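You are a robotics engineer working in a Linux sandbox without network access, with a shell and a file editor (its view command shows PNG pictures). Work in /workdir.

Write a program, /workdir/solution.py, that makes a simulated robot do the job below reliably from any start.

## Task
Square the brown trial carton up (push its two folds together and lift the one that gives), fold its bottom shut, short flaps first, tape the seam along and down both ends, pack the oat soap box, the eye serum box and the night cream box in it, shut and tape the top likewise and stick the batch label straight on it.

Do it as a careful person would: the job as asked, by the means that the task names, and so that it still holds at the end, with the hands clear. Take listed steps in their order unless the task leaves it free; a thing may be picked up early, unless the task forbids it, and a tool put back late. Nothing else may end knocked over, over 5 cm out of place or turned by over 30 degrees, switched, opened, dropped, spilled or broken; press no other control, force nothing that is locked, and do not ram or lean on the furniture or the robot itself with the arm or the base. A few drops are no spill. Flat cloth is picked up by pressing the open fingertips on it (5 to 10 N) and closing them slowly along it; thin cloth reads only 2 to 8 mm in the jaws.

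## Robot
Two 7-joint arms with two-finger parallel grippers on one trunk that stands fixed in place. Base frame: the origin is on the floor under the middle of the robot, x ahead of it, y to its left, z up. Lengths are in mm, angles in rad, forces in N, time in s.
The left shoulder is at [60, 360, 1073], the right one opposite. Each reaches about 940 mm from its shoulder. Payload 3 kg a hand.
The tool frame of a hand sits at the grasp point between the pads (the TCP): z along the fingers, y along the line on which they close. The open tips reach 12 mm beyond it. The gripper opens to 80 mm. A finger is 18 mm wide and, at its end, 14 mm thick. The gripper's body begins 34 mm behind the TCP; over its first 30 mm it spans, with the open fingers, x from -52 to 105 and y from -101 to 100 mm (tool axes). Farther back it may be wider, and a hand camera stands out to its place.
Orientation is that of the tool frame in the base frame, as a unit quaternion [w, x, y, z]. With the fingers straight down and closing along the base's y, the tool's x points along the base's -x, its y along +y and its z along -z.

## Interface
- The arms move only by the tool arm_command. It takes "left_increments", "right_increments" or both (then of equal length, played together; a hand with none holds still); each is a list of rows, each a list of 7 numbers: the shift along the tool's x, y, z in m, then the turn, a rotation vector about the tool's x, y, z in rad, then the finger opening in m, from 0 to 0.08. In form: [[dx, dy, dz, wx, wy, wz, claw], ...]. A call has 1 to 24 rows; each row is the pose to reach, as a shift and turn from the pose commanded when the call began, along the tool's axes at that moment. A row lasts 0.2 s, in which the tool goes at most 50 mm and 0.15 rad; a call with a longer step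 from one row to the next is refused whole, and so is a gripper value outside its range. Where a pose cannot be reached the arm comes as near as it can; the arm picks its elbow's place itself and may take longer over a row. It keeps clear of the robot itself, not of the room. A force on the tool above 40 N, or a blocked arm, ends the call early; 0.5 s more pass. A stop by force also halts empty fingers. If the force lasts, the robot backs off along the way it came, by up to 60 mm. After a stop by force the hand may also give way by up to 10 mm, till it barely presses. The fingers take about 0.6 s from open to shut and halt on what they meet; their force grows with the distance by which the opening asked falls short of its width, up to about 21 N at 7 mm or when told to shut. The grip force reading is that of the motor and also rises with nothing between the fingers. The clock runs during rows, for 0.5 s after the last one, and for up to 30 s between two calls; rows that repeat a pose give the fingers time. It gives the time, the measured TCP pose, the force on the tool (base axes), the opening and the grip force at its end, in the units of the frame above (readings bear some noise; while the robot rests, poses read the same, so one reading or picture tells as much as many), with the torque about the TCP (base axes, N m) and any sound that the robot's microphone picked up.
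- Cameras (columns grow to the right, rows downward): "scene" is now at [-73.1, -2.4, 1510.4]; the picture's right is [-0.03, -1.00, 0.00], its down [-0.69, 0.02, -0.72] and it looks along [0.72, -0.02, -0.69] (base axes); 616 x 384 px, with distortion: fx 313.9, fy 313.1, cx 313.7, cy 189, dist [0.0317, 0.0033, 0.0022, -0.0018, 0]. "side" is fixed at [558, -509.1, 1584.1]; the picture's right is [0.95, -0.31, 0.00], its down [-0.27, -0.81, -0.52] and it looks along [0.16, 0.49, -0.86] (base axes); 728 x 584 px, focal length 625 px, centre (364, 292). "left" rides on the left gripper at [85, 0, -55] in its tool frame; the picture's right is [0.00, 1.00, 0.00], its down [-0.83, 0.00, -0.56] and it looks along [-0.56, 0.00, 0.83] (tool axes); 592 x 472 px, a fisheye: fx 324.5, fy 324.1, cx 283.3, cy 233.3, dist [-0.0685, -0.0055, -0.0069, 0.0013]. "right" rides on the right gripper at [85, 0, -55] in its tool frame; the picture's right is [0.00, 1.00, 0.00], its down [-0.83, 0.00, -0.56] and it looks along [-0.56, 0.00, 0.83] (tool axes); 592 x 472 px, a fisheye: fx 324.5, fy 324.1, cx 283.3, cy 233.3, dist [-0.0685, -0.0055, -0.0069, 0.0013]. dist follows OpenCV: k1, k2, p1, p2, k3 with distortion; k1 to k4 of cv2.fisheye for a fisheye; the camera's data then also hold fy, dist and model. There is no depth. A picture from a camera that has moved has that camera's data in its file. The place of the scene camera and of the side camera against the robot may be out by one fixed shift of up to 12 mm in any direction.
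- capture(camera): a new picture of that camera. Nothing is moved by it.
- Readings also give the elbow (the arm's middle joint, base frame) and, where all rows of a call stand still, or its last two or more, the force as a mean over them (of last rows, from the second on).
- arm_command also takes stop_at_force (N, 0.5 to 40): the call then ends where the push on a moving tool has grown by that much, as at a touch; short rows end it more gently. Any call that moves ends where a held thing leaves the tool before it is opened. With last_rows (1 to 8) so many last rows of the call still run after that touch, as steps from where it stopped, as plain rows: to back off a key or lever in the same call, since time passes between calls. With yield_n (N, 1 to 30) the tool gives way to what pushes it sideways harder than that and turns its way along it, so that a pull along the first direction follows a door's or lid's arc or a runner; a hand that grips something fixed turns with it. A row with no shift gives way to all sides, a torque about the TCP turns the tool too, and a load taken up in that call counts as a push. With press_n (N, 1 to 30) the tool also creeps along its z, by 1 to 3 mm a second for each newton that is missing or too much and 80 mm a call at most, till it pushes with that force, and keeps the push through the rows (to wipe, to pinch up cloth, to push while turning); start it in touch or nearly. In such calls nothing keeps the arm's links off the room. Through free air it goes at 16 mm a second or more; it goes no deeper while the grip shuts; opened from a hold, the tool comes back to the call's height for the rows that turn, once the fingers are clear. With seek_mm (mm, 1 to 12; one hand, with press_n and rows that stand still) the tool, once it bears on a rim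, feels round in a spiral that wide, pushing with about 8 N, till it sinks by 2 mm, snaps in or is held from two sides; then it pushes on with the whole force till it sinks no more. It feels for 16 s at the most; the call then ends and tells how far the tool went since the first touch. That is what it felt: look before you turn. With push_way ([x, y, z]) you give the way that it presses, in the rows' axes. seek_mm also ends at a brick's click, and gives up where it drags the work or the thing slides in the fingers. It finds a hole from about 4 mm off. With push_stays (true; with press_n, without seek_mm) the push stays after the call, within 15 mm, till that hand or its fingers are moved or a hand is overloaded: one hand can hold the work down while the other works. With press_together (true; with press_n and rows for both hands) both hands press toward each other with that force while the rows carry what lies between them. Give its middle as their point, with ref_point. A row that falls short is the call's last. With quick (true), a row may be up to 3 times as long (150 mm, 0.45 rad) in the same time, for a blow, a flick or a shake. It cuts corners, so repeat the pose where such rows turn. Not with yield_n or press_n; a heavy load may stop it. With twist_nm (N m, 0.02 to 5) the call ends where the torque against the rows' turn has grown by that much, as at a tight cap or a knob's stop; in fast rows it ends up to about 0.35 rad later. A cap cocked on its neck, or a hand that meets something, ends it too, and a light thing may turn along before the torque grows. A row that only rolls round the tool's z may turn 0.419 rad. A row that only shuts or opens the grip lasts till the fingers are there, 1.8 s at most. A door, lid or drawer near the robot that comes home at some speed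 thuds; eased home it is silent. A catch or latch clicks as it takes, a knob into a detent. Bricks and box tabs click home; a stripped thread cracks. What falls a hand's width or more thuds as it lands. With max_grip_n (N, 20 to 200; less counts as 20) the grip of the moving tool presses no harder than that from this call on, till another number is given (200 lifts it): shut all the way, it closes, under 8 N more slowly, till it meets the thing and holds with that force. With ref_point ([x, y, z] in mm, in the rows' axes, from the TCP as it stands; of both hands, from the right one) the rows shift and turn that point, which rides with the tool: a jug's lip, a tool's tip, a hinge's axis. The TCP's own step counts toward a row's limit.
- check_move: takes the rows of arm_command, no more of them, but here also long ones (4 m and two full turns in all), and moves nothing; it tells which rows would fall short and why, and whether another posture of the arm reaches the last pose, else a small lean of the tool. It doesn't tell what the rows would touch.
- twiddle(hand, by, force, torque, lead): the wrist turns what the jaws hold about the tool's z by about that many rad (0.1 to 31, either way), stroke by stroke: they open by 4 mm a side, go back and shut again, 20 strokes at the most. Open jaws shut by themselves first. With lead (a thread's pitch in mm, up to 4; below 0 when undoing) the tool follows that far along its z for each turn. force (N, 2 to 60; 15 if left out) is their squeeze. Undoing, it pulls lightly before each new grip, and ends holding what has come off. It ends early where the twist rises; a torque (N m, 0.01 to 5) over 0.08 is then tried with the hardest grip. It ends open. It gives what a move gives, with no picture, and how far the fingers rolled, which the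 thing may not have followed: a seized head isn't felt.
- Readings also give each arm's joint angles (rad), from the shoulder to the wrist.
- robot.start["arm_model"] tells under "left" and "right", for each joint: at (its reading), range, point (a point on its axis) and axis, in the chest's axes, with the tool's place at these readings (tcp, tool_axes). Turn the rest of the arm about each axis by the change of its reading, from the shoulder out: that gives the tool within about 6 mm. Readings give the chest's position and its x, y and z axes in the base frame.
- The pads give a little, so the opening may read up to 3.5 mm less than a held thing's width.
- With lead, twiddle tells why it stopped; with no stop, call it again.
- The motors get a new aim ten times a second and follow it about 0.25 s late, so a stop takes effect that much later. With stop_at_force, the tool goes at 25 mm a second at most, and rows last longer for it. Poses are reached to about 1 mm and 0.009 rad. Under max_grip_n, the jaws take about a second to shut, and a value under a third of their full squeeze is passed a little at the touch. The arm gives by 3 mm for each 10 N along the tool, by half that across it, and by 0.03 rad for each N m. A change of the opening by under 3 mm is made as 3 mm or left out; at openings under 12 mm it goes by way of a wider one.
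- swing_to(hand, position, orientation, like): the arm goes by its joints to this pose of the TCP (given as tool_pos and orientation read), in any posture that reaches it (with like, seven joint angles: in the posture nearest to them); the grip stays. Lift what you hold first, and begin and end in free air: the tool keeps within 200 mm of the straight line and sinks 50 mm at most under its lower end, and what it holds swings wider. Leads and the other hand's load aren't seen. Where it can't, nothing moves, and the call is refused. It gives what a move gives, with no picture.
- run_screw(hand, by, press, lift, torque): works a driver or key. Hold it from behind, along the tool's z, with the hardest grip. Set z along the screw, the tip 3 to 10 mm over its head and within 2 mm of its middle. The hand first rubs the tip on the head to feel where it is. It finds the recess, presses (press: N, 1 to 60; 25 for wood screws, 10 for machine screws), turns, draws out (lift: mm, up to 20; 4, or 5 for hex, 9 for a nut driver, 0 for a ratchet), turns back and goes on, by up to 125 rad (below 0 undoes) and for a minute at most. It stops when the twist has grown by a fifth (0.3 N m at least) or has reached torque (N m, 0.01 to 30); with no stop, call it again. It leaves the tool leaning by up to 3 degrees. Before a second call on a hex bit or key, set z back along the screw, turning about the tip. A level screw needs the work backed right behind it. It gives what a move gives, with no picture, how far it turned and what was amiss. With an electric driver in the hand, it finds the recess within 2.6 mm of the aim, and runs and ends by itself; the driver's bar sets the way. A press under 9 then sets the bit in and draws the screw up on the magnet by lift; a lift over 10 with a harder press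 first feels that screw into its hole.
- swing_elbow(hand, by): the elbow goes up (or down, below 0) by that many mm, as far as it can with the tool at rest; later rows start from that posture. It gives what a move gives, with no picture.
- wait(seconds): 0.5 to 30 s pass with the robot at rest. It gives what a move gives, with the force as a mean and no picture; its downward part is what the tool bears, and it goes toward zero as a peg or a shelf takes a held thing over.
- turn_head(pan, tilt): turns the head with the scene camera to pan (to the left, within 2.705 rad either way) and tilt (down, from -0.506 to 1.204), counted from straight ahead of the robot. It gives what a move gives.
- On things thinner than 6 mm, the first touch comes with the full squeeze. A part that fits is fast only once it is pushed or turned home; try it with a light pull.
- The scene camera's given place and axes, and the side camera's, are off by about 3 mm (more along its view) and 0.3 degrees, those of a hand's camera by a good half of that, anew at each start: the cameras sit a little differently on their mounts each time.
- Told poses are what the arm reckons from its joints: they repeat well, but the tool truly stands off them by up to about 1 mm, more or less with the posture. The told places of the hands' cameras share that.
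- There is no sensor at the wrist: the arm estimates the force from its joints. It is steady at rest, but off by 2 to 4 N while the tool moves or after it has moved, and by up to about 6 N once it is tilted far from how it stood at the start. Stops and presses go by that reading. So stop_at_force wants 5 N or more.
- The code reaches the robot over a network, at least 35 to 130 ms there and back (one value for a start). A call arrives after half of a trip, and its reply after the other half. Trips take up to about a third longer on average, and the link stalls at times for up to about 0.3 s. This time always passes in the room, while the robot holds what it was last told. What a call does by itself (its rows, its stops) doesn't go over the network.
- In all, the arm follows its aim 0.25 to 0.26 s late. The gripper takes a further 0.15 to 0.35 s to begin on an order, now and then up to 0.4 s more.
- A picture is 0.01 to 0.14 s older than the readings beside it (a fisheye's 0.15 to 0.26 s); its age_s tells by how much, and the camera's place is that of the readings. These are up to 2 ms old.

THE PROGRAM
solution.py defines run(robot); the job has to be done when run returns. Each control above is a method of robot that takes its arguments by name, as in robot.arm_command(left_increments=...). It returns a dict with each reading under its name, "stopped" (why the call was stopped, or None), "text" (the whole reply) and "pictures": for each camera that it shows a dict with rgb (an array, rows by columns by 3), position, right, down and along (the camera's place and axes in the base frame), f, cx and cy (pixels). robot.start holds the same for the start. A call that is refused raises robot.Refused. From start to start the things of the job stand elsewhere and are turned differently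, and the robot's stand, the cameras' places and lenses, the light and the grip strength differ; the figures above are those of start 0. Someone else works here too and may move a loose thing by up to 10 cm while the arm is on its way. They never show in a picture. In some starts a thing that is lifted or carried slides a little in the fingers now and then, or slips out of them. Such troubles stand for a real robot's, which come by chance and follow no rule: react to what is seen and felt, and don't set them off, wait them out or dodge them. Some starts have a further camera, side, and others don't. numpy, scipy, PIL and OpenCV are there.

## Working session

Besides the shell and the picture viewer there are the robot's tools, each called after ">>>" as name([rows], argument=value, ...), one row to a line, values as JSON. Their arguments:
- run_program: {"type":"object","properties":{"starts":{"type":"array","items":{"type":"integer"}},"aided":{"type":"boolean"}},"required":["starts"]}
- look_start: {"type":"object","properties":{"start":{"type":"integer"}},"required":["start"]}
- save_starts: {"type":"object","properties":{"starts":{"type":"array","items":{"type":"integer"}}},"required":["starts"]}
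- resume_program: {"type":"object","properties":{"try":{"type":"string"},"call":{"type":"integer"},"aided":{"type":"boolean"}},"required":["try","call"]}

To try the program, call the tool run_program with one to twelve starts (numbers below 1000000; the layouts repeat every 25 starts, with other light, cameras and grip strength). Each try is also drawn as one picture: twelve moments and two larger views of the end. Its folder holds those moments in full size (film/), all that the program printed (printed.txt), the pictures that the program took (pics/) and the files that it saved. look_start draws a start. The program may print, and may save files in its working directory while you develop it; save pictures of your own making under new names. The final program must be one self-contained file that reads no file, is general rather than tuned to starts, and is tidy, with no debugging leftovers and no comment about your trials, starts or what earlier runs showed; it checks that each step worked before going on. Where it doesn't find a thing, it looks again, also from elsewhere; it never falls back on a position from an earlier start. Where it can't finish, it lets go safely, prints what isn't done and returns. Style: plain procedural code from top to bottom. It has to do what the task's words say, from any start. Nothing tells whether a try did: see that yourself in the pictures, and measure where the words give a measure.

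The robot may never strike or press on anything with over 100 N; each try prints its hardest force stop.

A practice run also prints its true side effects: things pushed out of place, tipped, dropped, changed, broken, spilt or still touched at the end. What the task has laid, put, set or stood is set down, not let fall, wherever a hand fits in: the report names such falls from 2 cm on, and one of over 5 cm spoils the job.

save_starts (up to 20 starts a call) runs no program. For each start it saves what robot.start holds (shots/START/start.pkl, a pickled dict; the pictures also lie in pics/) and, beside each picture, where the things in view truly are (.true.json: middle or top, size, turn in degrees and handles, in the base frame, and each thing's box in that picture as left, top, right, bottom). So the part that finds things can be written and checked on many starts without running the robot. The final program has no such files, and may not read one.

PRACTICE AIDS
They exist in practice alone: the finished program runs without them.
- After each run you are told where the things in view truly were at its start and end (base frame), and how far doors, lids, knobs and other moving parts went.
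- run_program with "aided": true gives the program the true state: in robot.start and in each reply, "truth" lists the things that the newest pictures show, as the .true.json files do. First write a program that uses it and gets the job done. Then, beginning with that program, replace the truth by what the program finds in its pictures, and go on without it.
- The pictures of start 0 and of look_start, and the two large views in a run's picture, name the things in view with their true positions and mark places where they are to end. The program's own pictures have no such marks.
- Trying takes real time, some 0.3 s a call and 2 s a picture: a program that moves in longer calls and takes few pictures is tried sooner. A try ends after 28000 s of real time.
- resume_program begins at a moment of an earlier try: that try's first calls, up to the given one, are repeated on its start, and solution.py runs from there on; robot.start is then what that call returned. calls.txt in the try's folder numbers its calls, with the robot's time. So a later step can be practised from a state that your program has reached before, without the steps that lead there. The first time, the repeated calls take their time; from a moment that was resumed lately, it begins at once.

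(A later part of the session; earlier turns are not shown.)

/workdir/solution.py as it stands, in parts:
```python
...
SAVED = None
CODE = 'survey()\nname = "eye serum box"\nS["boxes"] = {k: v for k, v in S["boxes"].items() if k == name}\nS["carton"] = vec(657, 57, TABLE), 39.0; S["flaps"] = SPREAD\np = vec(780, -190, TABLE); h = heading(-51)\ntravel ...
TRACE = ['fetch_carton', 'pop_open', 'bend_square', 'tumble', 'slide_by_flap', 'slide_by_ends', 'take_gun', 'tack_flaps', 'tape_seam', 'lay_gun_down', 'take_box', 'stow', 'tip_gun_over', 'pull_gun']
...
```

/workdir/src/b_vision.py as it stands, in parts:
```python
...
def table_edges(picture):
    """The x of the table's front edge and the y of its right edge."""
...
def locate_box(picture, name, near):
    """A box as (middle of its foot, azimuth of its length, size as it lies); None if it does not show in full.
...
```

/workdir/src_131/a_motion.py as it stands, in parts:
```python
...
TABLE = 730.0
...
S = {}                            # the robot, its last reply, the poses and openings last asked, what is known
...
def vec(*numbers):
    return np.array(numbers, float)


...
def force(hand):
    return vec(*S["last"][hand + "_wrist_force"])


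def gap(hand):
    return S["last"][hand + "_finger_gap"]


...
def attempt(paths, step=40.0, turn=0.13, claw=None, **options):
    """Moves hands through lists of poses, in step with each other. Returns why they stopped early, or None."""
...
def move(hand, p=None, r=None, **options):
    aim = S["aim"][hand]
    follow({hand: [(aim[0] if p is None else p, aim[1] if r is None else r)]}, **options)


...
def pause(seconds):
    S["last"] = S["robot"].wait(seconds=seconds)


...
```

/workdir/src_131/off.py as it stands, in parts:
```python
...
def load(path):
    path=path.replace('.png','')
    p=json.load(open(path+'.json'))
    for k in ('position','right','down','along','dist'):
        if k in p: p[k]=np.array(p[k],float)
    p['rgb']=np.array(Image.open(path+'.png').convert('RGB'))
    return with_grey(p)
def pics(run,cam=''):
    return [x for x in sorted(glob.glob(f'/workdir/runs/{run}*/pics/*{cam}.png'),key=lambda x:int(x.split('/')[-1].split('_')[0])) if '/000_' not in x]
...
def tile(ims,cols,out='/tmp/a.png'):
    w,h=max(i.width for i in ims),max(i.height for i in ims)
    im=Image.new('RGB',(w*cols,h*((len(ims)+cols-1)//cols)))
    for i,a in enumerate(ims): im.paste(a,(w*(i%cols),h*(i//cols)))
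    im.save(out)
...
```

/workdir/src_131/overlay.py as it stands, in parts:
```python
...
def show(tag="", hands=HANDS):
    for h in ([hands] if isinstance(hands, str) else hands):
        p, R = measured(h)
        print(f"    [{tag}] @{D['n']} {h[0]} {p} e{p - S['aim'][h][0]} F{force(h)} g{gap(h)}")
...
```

```bash
cd /workdir/runs; grep -v "fit \[" 135_start725/log.txt | head -50 | cut -c1-220; cd ../src; python3 - <<'E'
exec(open('/workdir/src/off.py').read())
P=pics('135_start725')
print([p[-14:] for p in P])
ims=[Image.open(p).convert('RGB').resize((400,319)) for p in P[-12:]]
tile(ims[:9],3)
E
```

```text
   table 553.0 -557.0
STEP 13 pack the eye serum box @14 t=1177
    inside eye serum box []
> take_box @21 t=1191
    box eye serum box (array([ 668.8, -135.5]), 84, 34.0) true None
> take_box @25 t=1199
    box eye serum box (array([ 671.2, -133.2]), 84, 34.0) true None
    grip 20.6
    park eye serum box [ 668.4 -158.1  757. ] lean [  2.2  19.4 -53.6] -> [ 818. -495.  730.]
    box eye serum box (array([ 817.7, -496.7]), 169, 34.0) true None
    inside eye serum box []
> take_box @45 t=1240
    box eye serum box (array([ 820.5, -491. ]), 170, 34.0) true None
    grip 20.3
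> stow @52 t=1253
    [set] @60 r [649.   72.8 808.7] e[ 0.6 -0.2  0.7] F[-0.7 -1.1  1.6] g32.9
    inside eye serum box [1311, 1107]
The carton is packed, taped and labelled.
END @68 t=1292.6 real=122
['/574_scene.png', '/583_scene.png', '/587_right.png', '/589_right.png', '/594_right.png', '/597_right.png', '/607_right.png', '/611_right.png', '/613_right.png', '/618_right.png', '/636_right.png', '/638_right.png']
```

View /tmp/a.png

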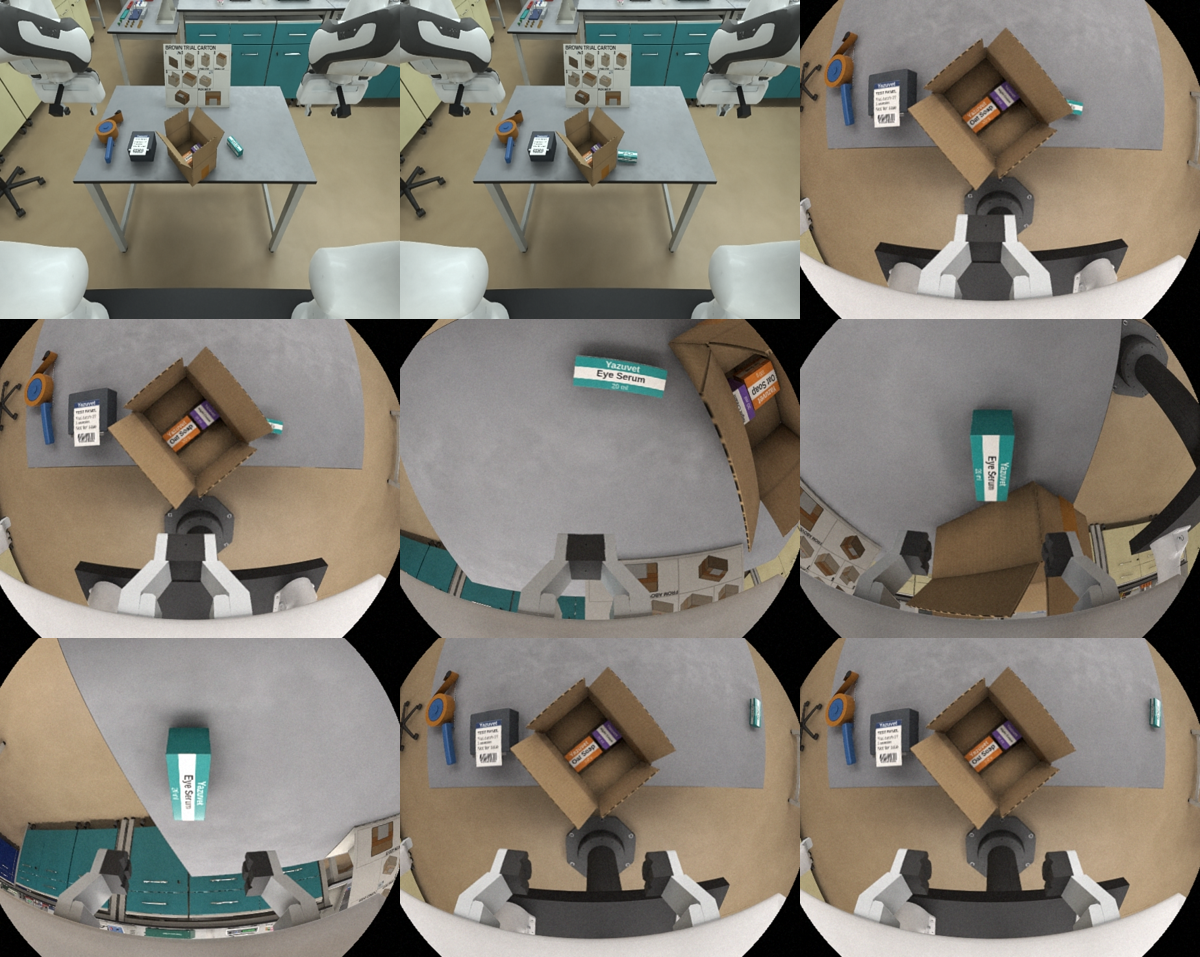

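```bash
cd /workdir/src; sed -i 's/900, claw=0)/900, claw=56)/' /tmp/t7.txt; PEEK=0 ./mk.py dev "$(cat /tmp/t7.txt)"
```

```text
(no output)
```

>>> resume_program(try="134_start725", call=506)

```text
start 725: the program ran to its end; ended at 1330 s after 85 calls; force stops 0; side effects: none; picture: runs/136_start725/film.png
truly, at the start (base frame, mm): oat soap box middle [609.0, -346.0, 745.0], turned 164.0 degrees; brown trial carton inside top [690.0, 105.0, 808.0], turned -90.0 degrees; eye serum box middle [826.0, -206.0, 747.0], turned -142.0 degrees; night cream box middle [751.0, -374.0, 750.0], turned -60.0 degrees; batch label middle [675.0, 315.0, 805.0], turned -90.0 degrees; label feeder middle [701.0, 315.0, 767.0], turned -90.0 degrees; brown trial carton left bottom flap middle [650.0, 140.0, 738.0], turned to 0.0 degrees (shut 90.0, open 0.0); brown trial carton right bottom flap middle [650.0, -80.0, 734.0], turned to -0.0 degrees (shut 90.0, open 0.0); brown trial carton front bottom flap middle [646.0, 105.0, 732.0], turned to 0.0 degrees (shut 90.0, open 0.0); brown trial carton left wall middle [735.0, 140.0, 738.0], turned to 2.0 degrees (shut 90.0, open 0.0); brown trial carton back bottom flap middle [646.0, -45.0, 741.0], turned to 0.0 degrees (shut 90.0, open 0.0); brown trial carton right wall middle [735.0, -80.0, 734.0], turned to 2.0 degrees (shut 90.0, open 0.0); brown trial carton left top flap middle [820.0, 140.0, 738.0], turned to 0.0 degrees (shut 90.0, open 0.0); brown trial carton back wall middle [735.0, -45.0, 741.0], turned to 178.0 degrees (shut 90.0, open 0.0); brown trial carton front top flap middle [824.0, 105.0, 732.0], turned to 0.0 degrees (shut 90.0, open 0.0); brown trial carton right top flap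 middle [820.0, -80.0, 734.0], turned to -0.0 degrees (shut 90.0, open 0.0)
truly, at the end (base frame, mm): brown trial carton middle [706.0, -3.0, 782.0], turned -141.0 degrees; oat soap box middle [637.0, 78.0, 749.0], turned -50.0 degrees; brown trial carton inside top [657.0, 57.0, 738.0], turned -141.0 degrees; eye serum box middle [650.0, 71.0, 787.0], turned 130.0 degrees; night cream box middle [684.0, 22.0, 754.0], turned -140.0 degrees; batch label middle [675.0, 315.0, 805.0], turned -90.0 degrees; brown trial carton right top flap middle [569.0, -15.0, 867.0], turned to 0.0 degrees (shut 90.0, open 0.0); brown trial carton back top flap middle [590.0, 133.0, 862.0], turned to -40.6 degrees (shut 90.0, open 0.0); label feeder middle [701.0, 315.0, 767.0], turned -90.0 degrees; brown trial carton left top flap middle [742.0, 126.0, 867.0], turned to -0.2 degrees (shut 90.0, open 0.0); brown trial carton front top flap middle [721.0, -22.0, 862.0], turned to -40.1 degrees (shut 90.0, open 0.0); blue tape gun middle [775.0, 523.0, 759.0], turned 11.0 degrees; brown trial carton back wall middle [606.0, 114.0, 782.0], turned to 91.6 degrees (shut 90.0, open 0.0); brown trial carton right wall middle [569.0, -15.0, 782.0], turned to 88.4 degrees (shut 90.0, open 0.0)
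truly, parts that move: brown trial carton left bottom flap turns from 90 (shut) to 0 (open) degrees: 0 at the start, 0 to 89.9 on the way, 89.9 at the end; brown trial carton right bottom flap turns from 90 (shut) to 0 (open) degrees: -0 at the start, -0 to 89.9 on the way, 89.9 at the end; brown trial carton front bottom flap turns from 90 (shut) to 0 (open) degrees: 0 at the start, 0 to 90.1 on the way, 90.1 at the end; brown trial carton left wall turns from 90 (shut) to 0 (open) degrees: 2 at the start, 2 to 88.4 on the way, 88.4 at the end; brown trial carton back bottom flap turns from 90 (shut) to 0 (open) degrees: 0 at the start, 0 to 90.2 on the way, 90.2 at the end; brown trial carton right wall turns from 90 (shut) to 0 (open) degrees: 2 at the start, 2 to 88.4 on the way, 88.4 at the end; brown trial carton left top flap turns from 90 (shut) to 0 (open) degrees: 0 at the start, -0.2 to 0 on the way, -0.2 at the end; brown trial carton back wall turns from 90 (shut) to 0 (open) degrees: 178 at the start, 91.6 to 178 on the way, 91.6 at the end
The carton is packed, taped and labelled.
END @85 t=1330.3 real=144
```

```bash
cd /workdir/runs; grep -v "fit \[" 136_start725/log.txt | head -40 | cut -c1-220
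```

```text
   table 553.0 -557.0
STEP 13 pack the eye serum box @14 t=1177
    inside eye serum box []
> take_box @21 t=1190
    box eye serum box (array([662.2, -97.1]), 39, 34.0) true None
> take_box @25 t=1199
    [on top] @27 r [ 622.9 -116.3  779. ] e[0.3 0.  0. ] F[-1.5  0.3  2.1] g0.0
    top [ 622.6 -116.3  779.5] -130.0 -0.573576436351046 stroke [ 37.1 -59.4   0. ]
    [drawn] @28 r [ 660.1 -175.2  778.9] e[0.4 0.5 1.9] F[-1.5  2.2  5.8] g0.0
    box eye serum box (array([ 702.2, -154.4]), 39, 34.0) true None
    inside eye serum box []
> take_box @38 t=1229
    box eye serum box (array([ 699.8, -157.2]), 40, 34.0) true None
> take_box @42 t=1237
    box eye serum box (array([ 701.2, -155.5]), 40, 34.0) true None
    grip 20.9
    park eye serum box [ 682.  -171.5  757. ] lean [ 15.   12.5 -53.6] -> [ 818. -495.  730.]
    box eye serum box (array([ 816.8, -496. ]), 170, 34.0) true None
    inside eye serum box []
> take_box @62 t=1278
    box eye serum box (array([ 819.8, -490.9]), 171, 34.0) true None
    grip 20.2
> stow @69 t=1290
    [set] @77 r [648.5  72.3 808.3] e[ 0.2 -0.4  0. ] F[-2.3  0.1  1.4] g32.9
    inside eye serum box [1323, 1102]
The carton is packed, taped and labelled.
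END @85 t=1330.3 real=144
```

```bash
cd /workdir/src; cp -r ../src ../src_136; sed -n 386,436p ../runs/131_start727/calls.txt | tr '\n' ';'; echo; cat ../runs/131_start727/printed.txt | tail -5 | cut -c1-400; ls ../runs/131_start727; python3 - <<'E'
exec(open('/workdir/src/off.py').read())
P=pics('131_start727','right')
sel=[p for p in P if 415<int(p.split('/')[-1].split('_')[0])<500]
print([(p[-13:-10], np.round(json.load(open(p[:-4]+'.json'))['position']).astype(int).tolist()) for p in sel])
E
```

```text
386 914.3 s arm_command;387 915.4 s wait;388 915.5 s capture;389 916.6 s wait;390 916.7 s capture;391 921.0 s arm_command;392 923.2 s arm_command;393 924.2 s wait;394 924.3 s capture;395 926.3 s arm_command;396 929.4 s arm_command;397 930.1 s arm_command;398 931.7 s arm_command;399 937.1 s arm_command;400 938.3 s arm_command;401 939.4 s wait;402 939.4 s capture;403 945.2 s arm_command;404 948.0 s arm_command;405 949.0 s wait;406 949.1 s capture;407 950.2 s wait;408 950.3 s capture;409 954.5 s arm_command;410 956.6 s arm_command;411 957.7 s wait;412 957.8 s capture;413 959.7 s arm_command;414 962.7 s arm_command;415 964.0 s arm_command;416 965.4 s arm_command;417 966.8 s arm_command;418 969.1 s arm_command;419 971.7 s arm_command;420 975.2 s arm_command;421 980.6 s arm_command;422 982.9 s arm_command;423 984.7 s arm_command;424 985.7 s arm_command;425 988.2 s arm_command;426 991.6 s arm_command;427 992.7 s wait;428 992.8 s capture;429 993.9 s wait;430 994.0 s capture;431 995.8 s arm_command;432 996.8 s wait;433 996.9 s capture;434 998.0 s wait;435 998.1 s capture;436 1003.1 s arm_command;
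The carton is packed, taped and labelled.
calls.txt
film
film.png
pics
printed.txt
solution.py
[('416', [586, -499, 947]), ('435', [652, 58, 1300]), ('437', [652, 58, 1301]), ('440', [652, 57, 1301]), ('442', [652, 57, 1301]), ('446', [678, -500, 957]), ('455', [609, -502, 996]), ('459', [651, 56, 1301]), ('461', [651, 56, 1301]), ('465', [713, -430, 957]), ('482', [651, 57, 1300]), ('484', [651, 57, 1300]), ('487', [651, 57, 1300]), ('489', [651, 57, 1300]), ('493', [792, -501, 951])]
```

```bash
cd /workdir/src; python3 - <<'E'
exec(open('/workdir/src/off.py').read())
d='/workdir/runs/131_start727/pics/'
ims=[Image.open(d+f'{n}_right.png').convert('RGB').resize((444,354)) for n in (446,455,465)]
ims+=[Image.open(d+'482_right.png').convert('RGB').crop((190,60,412,237)).resize((444,354)), Image.open(d+'455_right.png').convert('RGB').crop((190,40,412,217)).resize((444,354)), Image.open(d+'465_right.png').convert('RGB').crop((170,120,392,297)).resize((444,354))]
tile(ims,3)
sc = load(pics('131_start727','scene')[0]); S['front'],S['edge']=table_edges(sc); print(S['front'],S['edge'])
for n in (446,455,465):
    for name in ('night cream box','eye serum box'):
        print(n,name,locate_box(load(d+f'{n}_right.png'),name,vec(720,-470,TABLE)))
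E
```

```text
538.0 -566.0
446 night cream box (array([ 698.8, -501.6,  730. ]), np.float64(77.39229736597594), (52.0, 52.0, 40.0))
446 eye serum box None
455 night cream box (array([ 725.9, -436.6,  730. ]), np.float64(76.9033054485268), (52.0, 52.0, 40.0))
455 eye serum box (array([ 801.4, -503.2,  730. ]), np.float64(169.73448185999334), (100.0, 34.0, 34.0))
465 night cream box (array([ 729.8, -434.5,  730. ]), np.float64(75.88209600264756), (52.0, 52.0, 40.0))
465 eye serum box None
```

View /tmp/a.png

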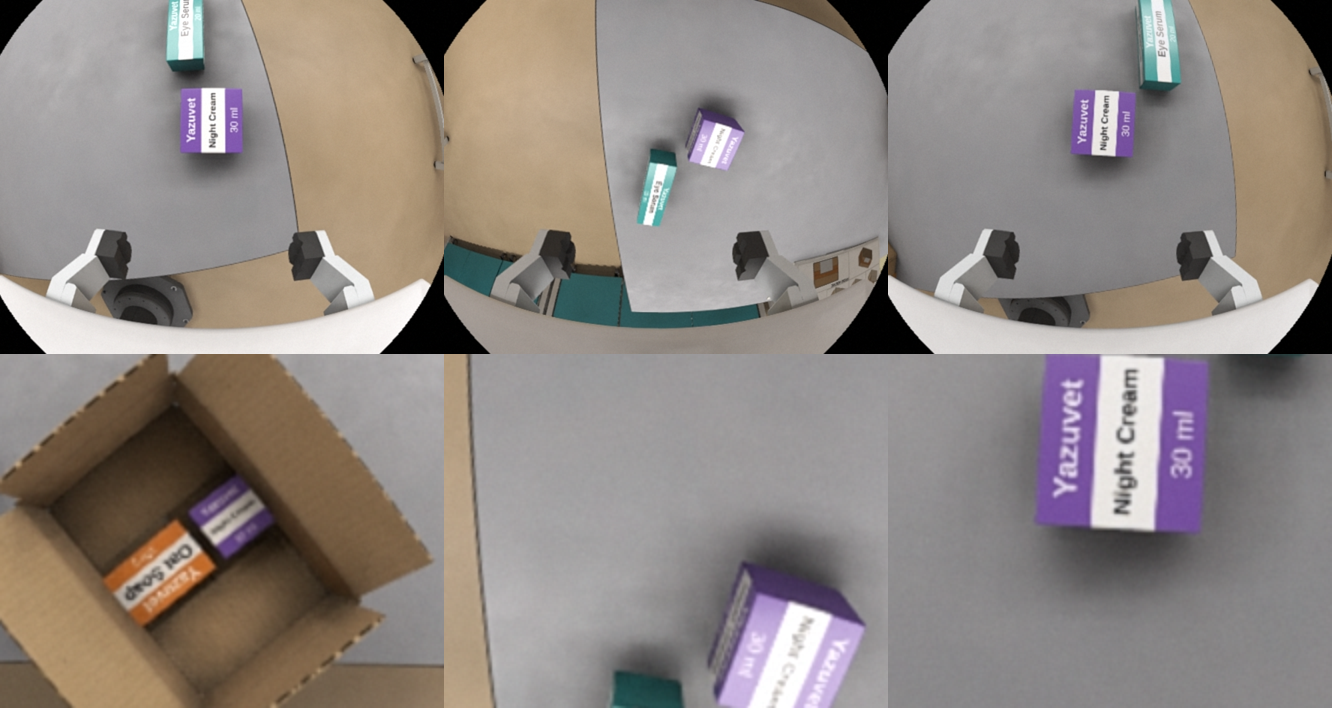

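```bash
cd /workdir/src; PEEK=0 ./mk.py dev "pause(0.5); show('here','right'); print(S['robot'].start['text'][:1500])"
```

```text
(no output)
```

>>> resume_program(try="131_start727", call=396)

```text
start 727: the program ran to its end; ended at 935 s after 1 calls; force stops 0; side effects: tc cream broken; tc cream is still touched; picture: runs/137_start727/film.png
truly, at the start (base frame, mm): brown trial carton middle [735.0, 105.0, 732.0], turned -90.0 degrees; oat soap box middle [617.0, -418.0, 745.0], turned -3.0 degrees; brown trial carton inside top [690.0, 105.0, 808.0], turned -90.0 degrees; eye serum box middle [833.0, -316.0, 747.0], turned 118.0 degrees; night cream box middle [730.0, -294.0, 750.0], turned 59.0 degrees; batch label middle [675.0, 315.0, 805.0], turned -90.0 degrees; label feeder middle [701.0, 315.0, 767.0], turned -90.0 degrees; brown trial carton left bottom flap middle [650.0, 140.0, 738.0], turned to 0.0 degrees (shut 90.0, open 0.0); brown trial carton front bottom flap middle [646.0, 105.0, 732.0], turned to 0.0 degrees (shut 90.0, open 0.0); brown trial carton left wall middle [735.0, 140.0, 738.0], turned to 2.0 degrees (shut 90.0, open 0.0); brown trial carton left top flap middle [820.0, 140.0, 738.0], turned to 0.0 degrees (shut 90.0, open 0.0); brown trial carton front top flap middle [824.0, 105.0, 732.0], turned to 0.0 degrees (shut 90.0, open 0.0); brown trial carton back bottom flap middle [646.0, -45.0, 741.0], turned to 0.0 degrees (shut 90.0, open 0.0); blue tape gun middle [764.0, 469.0, 759.0], turned 10.0 degrees; brown trial carton back wall middle [735.0, -45.0, 741.0], turned to 178.0 degrees (shut 90.0, open 0.0); brown trial carton back top flap middle [824.0, -45.0, 741.0], turned to 0.0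 degrees (shut 90.0, open 0.0)
truly, at the end (base frame, mm): brown trial carton middle [703.0, -2.0, 782.0], turned -141.0 degrees; oat soap box middle [632.0, 81.0, 749.0], turned 129.0 degrees; brown trial carton inside top [654.0, 57.0, 738.0], turned -141.0 degrees; eye serum box middle [804.0, -503.0, 747.0], turned -11.0 degrees; night cream box middle [728.0, -436.0, 750.0], turned -13.0 degrees; batch label middle [675.0, 315.0, 805.0], turned -90.0 degrees; brown trial carton back top flap middle [588.0, 135.0, 862.0], turned to -40.6 degrees (shut 90.0, open 0.0); label feeder middle [701.0, 315.0, 767.0], turned -90.0 degrees; blue tape gun middle [764.0, 520.0, 759.0], turned 10.0 degrees; brown trial carton left top flap middle [740.0, 127.0, 867.0], turned to 0.0 degrees (shut 90.0, open 0.0); brown trial carton back wall middle [604.0, 115.0, 782.0], turned to 91.2 degrees (shut 90.0, open 0.0)
truly, parts that move: brown trial carton left bottom flap turns from 90 (shut) to 0 (open) degrees: 0 at the start, 0 to 150 on the way, 89.9 at the end; brown trial carton front bottom flap turns from 90 (shut) to 0 (open) degrees: 0 at the start, -76.3 to 90.3 on the way, 90.2 at the end; brown trial carton left wall turns from 90 (shut) to 0 (open) degrees: 2 at the start, 2 to 135 on the way, 88.8 at the end; brown trial carton left top flap turns from 90 (shut) to 0 (open) degrees: 0 at the start, 0 to 0 on the way, 0 at the end; brown trial carton front top flap turns from 90 (shut) to 0 (open) degrees: 0 at the start, -73.9 to 0.7 on the way, -39.4 at the end; brown trial carton back bottom flap turns from 90 (shut) to 0 (open) degrees: 0 at the start, -74.1 to 90.3 on the way, 90.2 at the end; brown trial carton back wall turns from 90 (shut) to 0 (open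) degrees: 178 at the start, 45 to 178 on the way, 91.2 at the end; brown trial carton back top flap turns from 90 (shut) to 0 (open) degrees: 0 at the start, -75.9 to 1.4 on the way, -40.6 at the end
stopped in row 12 (right hand): the force on the tool changed by as much as was asked; the commanded pose now lies on the row's line, as far along as the tool got
END @1 t=934.7 real=1
```

```bash
cd /workdir/runs; cat 137_start727/log.txt | cut -c1-400; ls -d 132*
```

```text
    [here] @1 r [ 675.7 -499.4  777.8] e[-1.5  0.  -0.5] F[-1.8 -1.1  1.5] g76.2
time_s: 933.6
left_tool_pos: [520.1, 430.3, 1079.9]
left_orientation: [0.0, 0.002, 1.0, 0.001]
left_wrist_force: [0.7, -0.5, -1.6]
left_moment: [0.02, 0.04, 0.09]
left_finger_gap: 0.0
left_gripper_force: 27.6
left_joint angles: [-0.157, -0.251, 0.007, 2.325, 0.0, 1.068, -0.155]
left_elbow: [61.0, 359.8, 1399.8]
right_tool_pos: [677.2, -499.4, 778.3]
right_orientation: [0.025, 0.966, -0.112, 0.232]
right_wrist_force: [-2.3, -0.6, 1.0]
right_moment: [0.35, -0.38, 0.24]
right_finger_gap: 76.2
right_gripper_force: 0.4
right_joint angles: [-0.222, 0.693, 0.012, 2.14, 0.077, -0.162, -3.201]
right_elbow: [319.0, -417.0, 1264.0]
right joints allow a turn about the tool's z of: [6.283, -1.745]
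chest position: [-0.2, 0.2, 1073.2]
chest axes: [[1.0, 0.0, 0.0001], [0.0, 1.0, 0.0], [-0.0001, 0.0, 1.0]]
head pan, tilt: [-0.002, 0.799]
stopped in row 12 (right hand): the force on the tool changed by as much as was asked; the commanded pose now lies on the row's line, as far along as the tool got
END @1 t=934.7 real=1
132_start718
132_start719
132_start725
132_start727
```

```bash
cd /workdir/src; cat > /tmp/t8.txt <<'E'
pause(0.5); show('here','right')
E
PEEK=0 ./mk.py dev "$(cat /tmp/t8.txt)"; grep -h "\[" ../runs/132_start727/log.txt | head -20 | cut -c1-160
```

```text
    box oat soap box (array([ 614.6, -418.4]), 176, 52.0) true ([617.0, -418.0, 745.0], -3.0, 0)
PRESS oat soap box step 5 True ["stopped in row 12 (right hand): the force on the tool changed by as much as was asked; the commanded pose now lies on the row's
    box eye serum box (array([ 832.9, -316.9]), 119, 34.0) true ([833.0, -316.0, 747.0], 118.0, 0)
    box night cream box (array([ 729.9, -294.7]), 58, 52.0) true ([730.0, -294.0, 750.0], 59.0, 0)
PRESS night cream box step 5 True ["stopped in row 12 (right hand): the force on the tool changed by as much as was asked; the commanded pose now lies on the ro
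```

>>> resume_program(try="131_start727", call=395)

```text
start 727: the program ran to its end; ended at 932 s after 1 calls; force stops 0; side effects: tc cream broken; picture: runs/138_start727/film.png
truly, at the start (base frame, mm): brown trial carton middle [735.0, 105.0, 732.0], turned -90.0 degrees; oat soap box middle [617.0, -418.0, 745.0], turned -3.0 degrees; brown trial carton inside top [690.0, 105.0, 808.0], turned -90.0 degrees; eye serum box middle [833.0, -316.0, 747.0], turned 118.0 degrees; night cream box middle [730.0, -294.0, 750.0], turned 59.0 degrees; batch label middle [675.0, 315.0, 805.0], turned -90.0 degrees; label feeder middle [701.0, 315.0, 767.0], turned -90.0 degrees; brown trial carton left bottom flap middle [650.0, 140.0, 738.0], turned to 0.0 degrees (shut 90.0, open 0.0); brown trial carton front bottom flap middle [646.0, 105.0, 732.0], turned to 0.0 degrees (shut 90.0, open 0.0); brown trial carton left wall middle [735.0, 140.0, 738.0], turned to 2.0 degrees (shut 90.0, open 0.0); brown trial carton left top flap middle [820.0, 140.0, 738.0], turned to 0.0 degrees (shut 90.0, open 0.0); brown trial carton front top flap middle [824.0, 105.0, 732.0], turned to 0.0 degrees (shut 90.0, open 0.0); brown trial carton back bottom flap middle [646.0, -45.0, 741.0], turned to 0.0 degrees (shut 90.0, open 0.0); blue tape gun middle [764.0, 469.0, 759.0], turned 10.0 degrees; brown trial carton back wall middle [735.0, -45.0, 741.0], turned to 178.0 degrees (shut 90.0, open 0.0); brown trial carton back top flap middle [824.0, -45.0, 741.0], turned to 0.0 degrees (shut 90.0, open 0.0)
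truly, at the end (base frame, mm): brown trial carton middle [703.0, -2.0, 782.0], turned -141.0 degrees; oat soap box middle [632.0, 81.0, 749.0], turned 129.0 degrees; brown trial carton inside top [654.0, 57.0, 738.0], turned -141.0 degrees; eye serum box middle [804.0, -503.0, 747.0], turned -11.0 degrees; night cream box middle [725.0, -435.0, 750.0], turned -13.0 degrees; batch label middle [675.0, 315.0, 805.0], turned -90.0 degrees; brown trial carton back top flap middle [588.0, 135.0, 862.0], turned to -40.6 degrees (shut 90.0, open 0.0); label feeder middle [701.0, 315.0, 767.0], turned -90.0 degrees; blue tape gun middle [764.0, 520.0, 759.0], turned 10.0 degrees; brown trial carton left top flap middle [740.0, 127.0, 867.0], turned to 0.0 degrees (shut 90.0, open 0.0); brown trial carton back wall middle [604.0, 115.0, 782.0], turned to 91.2 degrees (shut 90.0, open 0.0)
truly, parts that move: brown trial carton left bottom flap turns from 90 (shut) to 0 (open) degrees: 0 at the start, 0 to 150 on the way, 89.9 at the end; brown trial carton front bottom flap turns from 90 (shut) to 0 (open) degrees: 0 at the start, -76.3 to 90.3 on the way, 90.2 at the end; brown trial carton left wall turns from 90 (shut) to 0 (open) degrees: 2 at the start, 2 to 135 on the way, 88.8 at the end; brown trial carton left top flap turns from 90 (shut) to 0 (open) degrees: 0 at the start, 0 to 0 on the way, 0 at the end; brown trial carton front top flap turns from 90 (shut) to 0 (open) degrees: 0 at the start, -73.9 to 0.7 on the way, -39.4 at the end; brown trial carton back bottom flap turns from 90 (shut) to 0 (open) degrees: 0 at the start, -74.1 to 90.3 on the way, 90.2 at the end; brown trial carton back wall turns from 90 (shut) to 0 (open) degrees: 178 at the start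, 45 to 178 on the way, 91.2 at the end; brown trial carton back top flap turns from 90 (shut) to 0 (open) degrees: 0 at the start, -75.9 to 1.4 on the way, -40.6 at the end
    [here] @1 r [ 652.7 -493.3  824.1] e[0.  0.1 0.2] F[-1.5 -2.3  0.4] g76.2
END @1 t=931.6 real=1
```

```bash
cd /workdir/src; sed -n 1,80p ../runs/131_start727/calls.txt | awk '{printf "%s %s %s; ",$1,$2,$4}'; python3 - <<'E'
exec(open('/workdir/src/off.py').read())
sc = load(pics('131_start727','scene')[0]); S['front'],S['edge']=table_edges(sc); print()
for f in pics('131_start727','right')[:16]:
    p=load(f); b=locate_box(p,'night cream box',vec(720,-400,TABLE))
    print(f[-14:],p['position'],b and (b[0][:2],round(b[1]),b[2]))
E
```

```text
1 2.8 arm_command; 2 3.7 swing_to; 3 4.7 swing_to; 4 5.9 turn_head; 5 5.9 capture; 6 7.8 arm_command; 7 8.9 wait; 8 8.9 capture; 9 11.6 arm_command; 10 12.6 wait; 11 12.7 capture; 12 14.5 arm_command; 13 15.6 wait; 14 15.7 capture; 15 19.5 arm_command; 16 20.6 wait; 17 20.7 capture; 18 22.9 arm_command; 19 25.9 arm_command; 20 27.7 arm_command; 21 29.1 arm_command; 22 31.0 arm_command; 23 32.7 arm_command; 24 33.9 arm_command; 25 35.5 arm_command; 26 36.5 wait; 27 36.6 capture; 28 42.6 arm_command; 29 43.6 wait; 30 43.7 capture; 31 45.7 arm_command; 32 48.7 arm_command; 33 50.5 arm_command; 34 51.9 arm_command; 35 57.1 arm_command; 36 58.5 arm_command; 37 60.0 arm_command; 38 61.6 arm_command; 39 62.7 wait; 40 62.8 capture; 41 67.7 arm_command; 42 68.8 wait; 43 68.8 capture; 44 71.3 arm_command; 45 74.2 arm_command; 46 76.7 arm_command; 47 78.1 arm_command; 48 81.6 arm_command; 49 83.2 arm_command; 50 84.4 arm_command; 51 86.1 arm_command; 52 87.2 wait; 53 87.3 capture; 54 90.9 arm_command; 55 91.9 swing_to; 56 93.7 arm_command; 57 94.5 swing_to; 58 94.5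 capture; 59 98.0 arm_command; 60 99.0 wait; 61 99.2 capture; 62 104.2 arm_command; 63 105.6 arm_command; 64 107.4 arm_command; 65 109.4 arm_command; 66 113.3 arm_command; 67 114.9 arm_command; 68 120.1 arm_command; 69 121.1 swing_to; 70 126.2 arm_command; 71 127.3 wait; 72 127.3 capture; 73 132.2 arm_command; 74 133.2 arm_command; 75 136.0 arm_command; 76 137.7 arm_command; 77 140.7 arm_command; 78 142.6 arm_command; 79 144.3 arm_command; 80 146.6 arm_command; 
/009_right.png [ 502.9 -408.2  995.5] (array([ 728.3, -295.7]), 58, (52.0, 52.0, 40.0))
/013_right.png [ 719.2 -303.5  995.3] (array([ 729.8, -294.3]), 149, (52.0, 52.0, 40.0))
/016_right.png [ 629.7 -289.6  995.4] (array([ 731.2, -295.6]), 149, (52.0, 52.0, 40.0))
/020_right.png [ 528.3 -412.   916.6] None
/033_right.png [ 519.9 -481.5  916.4] (array([ 728.2, -296.7]), 57, (52.0, 52.0, 40.0))
/037_right.png [ 874.8 -390.4  920.3] (array([ 733.8, -295. ]), 150, (52.0, 52.0, 40.0))
/050_right.png [ 718.4 -487.   917.9] None
/054_right.png [ 685.  -366.5  926.2] (array([ 730.3, -295.5]), 58, (52.0, 52.0, 40.0))
/067_right.png [ 612.5 -484.5  927.1] (array([ 694.7, -504. ]), 76, (52.0, 52.0, 40.0))
/138_right.png [ 701.1 -247.8 1300.3] (array([ 698.6, -500.7]), 162, (52.0, 40.0, 52.0))
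/156_right.png [ 703.5  -46.5 1299.9] (array([ 698.2, -501. ]), 166, (52.0, 52.0, 40.0))
/159_right.png [ 705.5  -44.4 1299.6] (array([ 698.3, -500.7]), 167, (52.0, 52.0, 40.0))
/171_right.png [ 653.9   57.2 1299.7] (array([ 698.2, -500.7]), 77, (52.0, 52.0, 40.0))
/189_right.png [ 649.9   54.5 1301.3] (array([ 698.1, -500.9]), 168, (52.0, 52.0, 40.0))
/193_right.png [ 648.9   54.6 1301.2] (array([ 698.4, -500.9]), 168, (52.0, 52.0, 40.0))
/219_right.png [ 649.    54.3 1300.4] (array([ 698.4, -500.5]), 77, (52.0, 52.0, 40.0))
```

```bash
cd /workdir/src; cat > /tmp/t8.txt <<'E'
print("\n".join(l for l in S['robot'].start['text'].split("\n") if not l.startswith(("left","chest","head"))))
E
PEEK=0 ./mk.py dev "$(cat /tmp/t8.txt)"
```

```text
(no output)
```

>>> resume_program(try="131_start727", call=46)

```text
start 727: the program ran to its end; ended at 77 s after 0 calls; force stops 0; side effects: tc cream broken; tc cream is still touched; picture: runs/139_start727/film.png
truly, at the start (base frame, mm): brown trial carton middle [735.0, 105.0, 732.0], turned -90.0 degrees; oat soap box middle [617.0, -418.0, 745.0], turned -3.0 degrees; brown trial carton inside top [690.0, 105.0, 808.0], turned -90.0 degrees; eye serum box middle [833.0, -316.0, 747.0], turned 118.0 degrees; night cream box middle [730.0, -294.0, 750.0], turned 59.0 degrees; batch label middle [675.0, 315.0, 805.0], turned -90.0 degrees; label feeder middle [701.0, 315.0, 767.0], turned -90.0 degrees; brown trial carton left bottom flap middle [650.0, 140.0, 738.0], turned to 0.0 degrees (shut 90.0, open 0.0); brown trial carton front bottom flap middle [646.0, 105.0, 732.0], turned to 0.0 degrees (shut 90.0, open 0.0); brown trial carton left wall middle [735.0, 140.0, 738.0], turned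 to 2.0 degrees (shut 90.0, open 0.0); brown trial carton left top flap middle [820.0, 140.0, 738.0], turned to 0.0 degrees (shut 90.0, open 0.0); brown trial carton front top flap middle [824.0, 105.0, 732.0], turned to 0.0 degrees (shut 90.0, open 0.0); brown trial carton back bottom flap middle [646.0, -45.0, 741.0], turned to 0.0 degrees (shut 90.0, open 0.0); blue tape gun middle [764.0, 469.0, 759.0], turned 10.0 degrees; brown trial carton back wall middle [735.0, -45.0, 741.0], turned to 178.0 degrees (shut 90.0, open 0.0); brown trial carton back top flap middle [824.0, -45.0, 741.0], turned to 0.0 degrees (shut 90.0, open 0.0)
truly, at the end (base frame, mm): brown trial carton middle [735.0, 105.0, 732.0], turned -90.0 degrees; oat soap box middle [606.0, -504.0, 745.0], turned -14.0 degrees; brown trial carton inside top [690.0, 105.0, 808.0], turned -90.0 degrees; eye serum box middle [804.0, -503.0, 747.0], turned -11.0 degrees; night cream box middle [731.0, -294.0, 750.0], turned 58.0 degrees; batch label middle [675.0, 315.0, 805.0], turned -90.0 degrees; brown trial carton right wall middle [735.0, -80.0, 734.0], turned to 2.0 degrees (shut 90.0, open 0.0); brown trial carton right bottom flap middle [650.0, -80.0, 734.0], turned to -0.0 degrees (shut 90.0, open 0.0); brown trial carton right top flap middle [820.0, -80.0, 734.0], turned to -0.0 degrees (shut 90.0, open 0.0); brown trial carton back wall middle [735.0, -45.0, 741.0], turned to 178.0 degrees (shut 90.0, open 0.0); brown trial carton back bottom flap middle [646.0, -45.0, 741.0], turned to 0.0 degrees (shut 90.0, open 0.0); brown trial carton back top flap middle [824.0, -45.0, 741.0], turned to 0.0 degrees (shut 90.0, open 0.0); label feeder middle [701.0, 315.0, 767.0], turned -90.0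 degrees; brown trial carton front bottom flap middle [646.0, 105.0, 732.0], turned to 0.0 degrees (shut 90.0, open 0.0); brown trial carton front top flap middle [824.0, 105.0, 732.0], turned to 0.0 degrees (shut 90.0, open 0.0); blue tape gun middle [764.0, 469.0, 759.0], turned 10.0 degrees
truly, parts that move: brown trial carton left bottom flap turns from 90 (shut) to 0 (open) degrees: 0 at the start, 0 to 0 on the way, 0 at the end; brown trial carton front bottom flap turns from 90 (shut) to 0 (open) degrees: 0 at the start, 0 to 0 on the way, 0 at the end; brown trial carton left wall turns from 90 (shut) to 0 (open) degrees: 2 at the start, 2 to 2 on the way, 2 at the end; brown trial carton left top flap turns from 90 (shut) to 0 (open) degrees: 0 at the start, 0 to 0 on the way, 0 at the end; brown trial carton front top flap turns from 90 (shut) to 0 (open) degrees: 0 at the start, 0 to 0 on the way, 0 at the end; brown trial carton back bottom flap turns from 90 (shut) to 0 (open) degrees: 0 at the start, 0 to 0 on the way, 0 at the end; brown trial carton back wall turns from 90 (shut) to 0 (open) degrees: 178 at the start, 178 to 178 on the way, 178 at the end; brown trial carton back top flap turns from 90 (shut) to 0 (open) degrees: 0 at the start, 0 to 0 on the way, 0 at the end
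heard: crack
END @0 t=76.7 real=0
```

```bash
cd /workdir/runs; cat 139_start727/log.txt | cut -c1-300
```

```text
time_s: 76.7
right_tool_pos: [730.9, -295.6, 761.7]
right_orientation: [0.001, -0.486, 0.874, -0.001]
right_wrist_force: [0.4, 0.1, 3.5]
right_mean force: [-0.72, -0.04, 2.77]
right_moment: [-0.05, 0.09, 0.03]
right_finger_gap: 47.2
right_gripper_force: 17.5
right_joint angles: [0.002, 0.833, 0.103, 1.667, -0.131, 0.646, -0.838]
right_elbow: [349.1, -351.0, 1225.0]
right joints allow a turn about the tool's z of: [3.491, -3.142]
heard: crack
END @0 t=76.7 real=0
```

```bash
cd /workdir/runs; grep -l crack */log.txt | head; grep -h "^    grip " */log.txt | awk '{print int($2)}' | sort -n | uniq -c | tr '\n' ';'; echo; grep -h "\[set\]" */log.txt | sed 's/.* g//' | awk '{printf "%.0f\n",$1}' | sort -n | uniq -c | tr '\n' ';'; echo; grep -n "max_grip" ../src/[a-z]_*.py | cut -c1-170; for r in 131_start7* 127_start7*; do awk -v r=$r 'NR>1&&NR<60{d=$2-t; if ($4=="arm_command" && p2>2.85 && p2<3.15) printf "%.1f ", d; p2=d} {t=$2} END{print r}' $r/calls.txt; done | paste - - -
```

```text
139_start727/log.txt
      3 11;      7 12;     18 13;     11 14;      9 15;     31 16;     19 17;     20 18;     21 19;     36 20;     47 21;     38 22;     32 23;     35 24;     32 25;     22 26;     13 27;      5 28;      3 29;     13 30;     10 31;     16 32;      7 33;      9 34;     14 35;      7 36;      5 37;      2 38;      2 39;      1 40;      2 41;
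      1 0;      1 29;     10 31;     18 32;     37 33;      2 38;      1 47;      5 48;     24 49;     81 50;     12 51;
1.7 2.1 1.9 131_start711	1.9 1.8 1.9 131_start714	1.8 1.8 1.2 131_start721
1.2 1.1 1.1 131_start722	2.3 1.7 1.8 131_start723	2.0 1.4 1.1 1.9 131_start724
1.4 1.8 2.0 1.9 131_start725	1.2 2.2 1.8 131_start726	1.8 1.8 2.5 131_start727
1.2 1.3 1.7 1.2 1.2 131_start728	1.9 1.1 1.9 131_start729	1.2 1.8 2.0 131_start730
1.1 1.1 1.7 127_start707	1.7 1.9 1.3 127_start711	1.2 1.7 1.8 127_start712
2.0 1.9 1.8 127_start713	1.9 1.7 1.9 127_start714	1.9 1.9 1.8 127_start715
1.1 1.1 1.2 127_start716	1.8 1.9 1.7 127_start717	1.9 1.2 1.9 127_start718
1.2 1.2 1.8 127_start719	1.8 1.8 1.4 1.9 1.7 127_start720	
```

```bash
cd /workdir/src; cat > /tmp/t8.txt <<'E'
def shut(c, **o):
    t = S["last"]["time_s"]; S["sounds"] = []
    move("right", claw=c, **o)
    a = (gap("right"), S["last"]["right_gripper_force"], round(S["last"]["time_s"] - t, 1))
    pause(1.0)
    print("shut", c, o, a, gap("right"), S["last"]["right_gripper_force"], S["sounds"], force("right"))
    move("right", claw=76)
for c in (51, 50, 49, 48, 47, 46):
    shut(c); shut(c)
for k in range(3): shut(45, max_grip_n=20)
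for k in range(2): shut(0, max_grip_n=20)
for k in range(4): shut(45, max_grip_n=200)
E
PEEK=0 ./mk.py dev "$(cat /tmp/t8.txt)"
```

```text
(no output)
```

>>> resume_program(try="131_start727", call=45)

```text
start 727: the program ran to its end; ended at 105 s after 19 calls; force stops 0; side effects: tc cream broken; tc cream is still touched; picture: runs/140_start727/film.png
truly, at the start (base frame, mm): brown trial carton middle [735.0, 105.0, 732.0], turned -90.0 degrees; oat soap box middle [617.0, -418.0, 745.0], turned -3.0 degrees; brown trial carton inside top [690.0, 105.0, 808.0], turned -90.0 degrees; eye serum box middle [833.0, -316.0, 747.0], turned 118.0 degrees; night cream box middle [730.0, -294.0, 750.0], turned 59.0 degrees; batch label middle [675.0, 315.0, 805.0], turned -90.0 degrees; label feeder middle [701.0, 315.0, 767.0], turned -90.0 degrees; brown trial carton left bottom flap middle [650.0, 140.0, 738.0], turned to 0.0 degrees (shut 90.0, open 0.0); brown trial carton front bottom flap middle [646.0, 105.0, 732.0], turned to 0.0 degrees (shut 90.0, open 0.0); brown trial carton left wall middle [735.0, 140.0, 738.0], turned to 2.0 degrees (shut 90.0, open 0.0); brown trial carton left top flap middle [820.0, 140.0, 738.0], turned to 0.0 degrees (shut 90.0, open 0.0); brown trial carton front top flap middle [824.0, 105.0, 732.0], turned to 0.0 degrees (shut 90.0, open 0.0); brown trial carton back bottom flap middle [646.0, -45.0, 741.0], turned to 0.0 degrees (shut 90.0, open 0.0); blue tape gun middle [764.0, 469.0, 759.0], turned 10.0 degrees; brown trial carton back wall middle [735.0, -45.0, 741.0], turned to 178.0 degrees (shut 90.0, open 0.0); brown trial carton back top flap middle [824.0, -45.0, 741.0], turned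 to 0.0 degrees (shut 90.0, open 0.0)
truly, at the end (base frame, mm): brown trial carton middle [735.0, 105.0, 732.0], turned -90.0 degrees; oat soap box middle [606.0, -504.0, 745.0], turned -14.0 degrees; brown trial carton inside top [690.0, 105.0, 808.0], turned -90.0 degrees; eye serum box middle [804.0, -503.0, 747.0], turned -11.0 degrees; night cream box middle [731.0, -294.0, 750.0], turned 58.0 degrees; batch label middle [675.0, 315.0, 805.0], turned -90.0 degrees; brown trial carton right wall middle [735.0, -80.0, 734.0], turned to 2.0 degrees (shut 90.0, open 0.0); brown trial carton right bottom flap middle [650.0, -80.0, 734.0], turned to -0.0 degrees (shut 90.0, open 0.0); brown trial carton right top flap middle [820.0, -80.0, 734.0], turned to -0.0 degrees (shut 90.0, open 0.0); brown trial carton back wall middle [735.0, -45.0, 741.0], turned to 178.0 degrees (shut 90.0, open 0.0); brown trial carton back bottom flap middle [646.0, -45.0, 741.0], turned to 0.0 degrees (shut 90.0, open 0.0); brown trial carton back top flap middle [824.0, -45.0, 741.0], turned to 0.0 degrees (shut 90.0, open 0.0); label feeder middle [701.0, 315.0, 767.0], turned -90.0 degrees; brown trial carton front bottom flap middle [646.0, 105.0, 732.0], turned to 0.0 degrees (shut 90.0, open 0.0); brown trial carton front top flap middle [824.0, 105.0, 732.0], turned to 0.0 degrees (shut 90.0, open 0.0); blue tape gun middle [764.0, 469.0, 759.0], turned 10.0 degrees
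truly, parts that move: brown trial carton left bottom flap turns from 90 (shut) to 0 (open) degrees: 0 at the start, 0 to 0 on the way, 0 at the end; brown trial carton front bottom flap turns from 90 (shut) to 0 (open) degrees: 0 at the start, 0 to 0 on the way, 0 at the end; brown trial carton left wall turns from 90 (shut) to 0 (open) degrees: 2 at the start, 2 to 2 on the way, 2 at the end; brown trial carton left top flap turns from 90 (shut) to 0 (open) degrees: 0 at the start, 0 to 0 on the way, 0 at the end; brown trial carton front top flap turns from 90 (shut) to 0 (open) degrees: 0 at the start, 0 to 0 on the way, 0 at the end; brown trial carton back bottom flap turns from 90 (shut) to 0 (open) degrees: 0 at the start, 0 to 0 on the way, 0 at the end; brown trial carton back wall turns from 90 (shut) to 0 (open) degrees: 178 at the start, 178 to 178 on the way, 178 at the end; brown trial carton back top flap turns from 90 (shut) to 0 (open) degrees: 0 at the start, 0 to 0 on the way, 0 at the end

END @19 t=104.6 real=21
```

```bash
cd /workdir/runs; cat 140_start727/log.txt | cut -c1-200
```

```text
shut 51 {} (50.8, 0.0, 2.0) 50.8 0.1 [] [-0.7 -0.1  1.4]
shut 51 {} (50.8, 0.0, 1.2) 50.8 0.0 [] [-0.6  0.2  0.3]
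shut 50 {} (49.8, 0.1, 1.2) 49.8 0.1 [] [-0.6  0.3  0.4]
shut 50 {} (49.8, 0.0, 1.4) 49.8 0.0 [] [-0.6  0.3  0.3]
shut 49 {} (49.2, 1.2, 1.1) 49.2 1.3 [] [-0.4  0.1  0.2]
shut 49 {} (49.2, 1.1, 5.6) 49.2 0.7 [] [-0.5  0.1  0.3]
   ** 19 heard: crack
   !! 19 stopped in row 1 (right hand): the held thing left the tool; the commanded pose is now the measured one
DEV EXC 19     ~~~~~~^^^^^^^^^^^^^^^^^^^^^^^^^^^^^^^^^^^^^^^^^^^^^^^^^^^^^^^^^^^^^^^^^^^^^^^^^^^^^^^
  File "solution.py", line 228, in follow
    need(why is None, f"a move was stopped ({why})")
    ~~~~^^^^^^^^^^^^^^^^^^^^^^^^^^^^^^^^^^^^^^^^^^^^
  File "solution.py", line 173, in need
    raise RuntimeError(trouble)
RuntimeError: a move was stopped (stopped in row 1 (right hand): the held thing left the tool; the commanded pose is now the measured one)

END @19 t=104.6 real=21
```

```bash
cd /workdir/src; cat > /tmp/t8.txt <<'E'
def shut(c, **o):
    t = S["last"]["time_s"]; S["sounds"] = []
    attempt({"right": [S["aim"]["right"]]}, claw=c, **o)
    a = (gap("right"), S["last"]["right_gripper_force"], round(S["last"]["time_s"] - t, 1))
    pause(1.0)
    print("shut", c, o, a, gap("right"), S["last"]["right_gripper_force"], S["sounds"], force("right"))
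    attempt({"right": [S["aim"]["right"]]}, claw=76)
for k in range(3): shut(0, max_grip_n=20)
for k in range(3): shut(45, max_grip_n=20)
for g in (22, 25, 28, 32, 36, 40, 200): shut(0, max_grip_n=g)
for k in range(2): shut(45, max_grip_n=200)
E
PEEK=0 ./mk.py dev "$(cat /tmp/t8.txt)"
```

```text
(no output)
```

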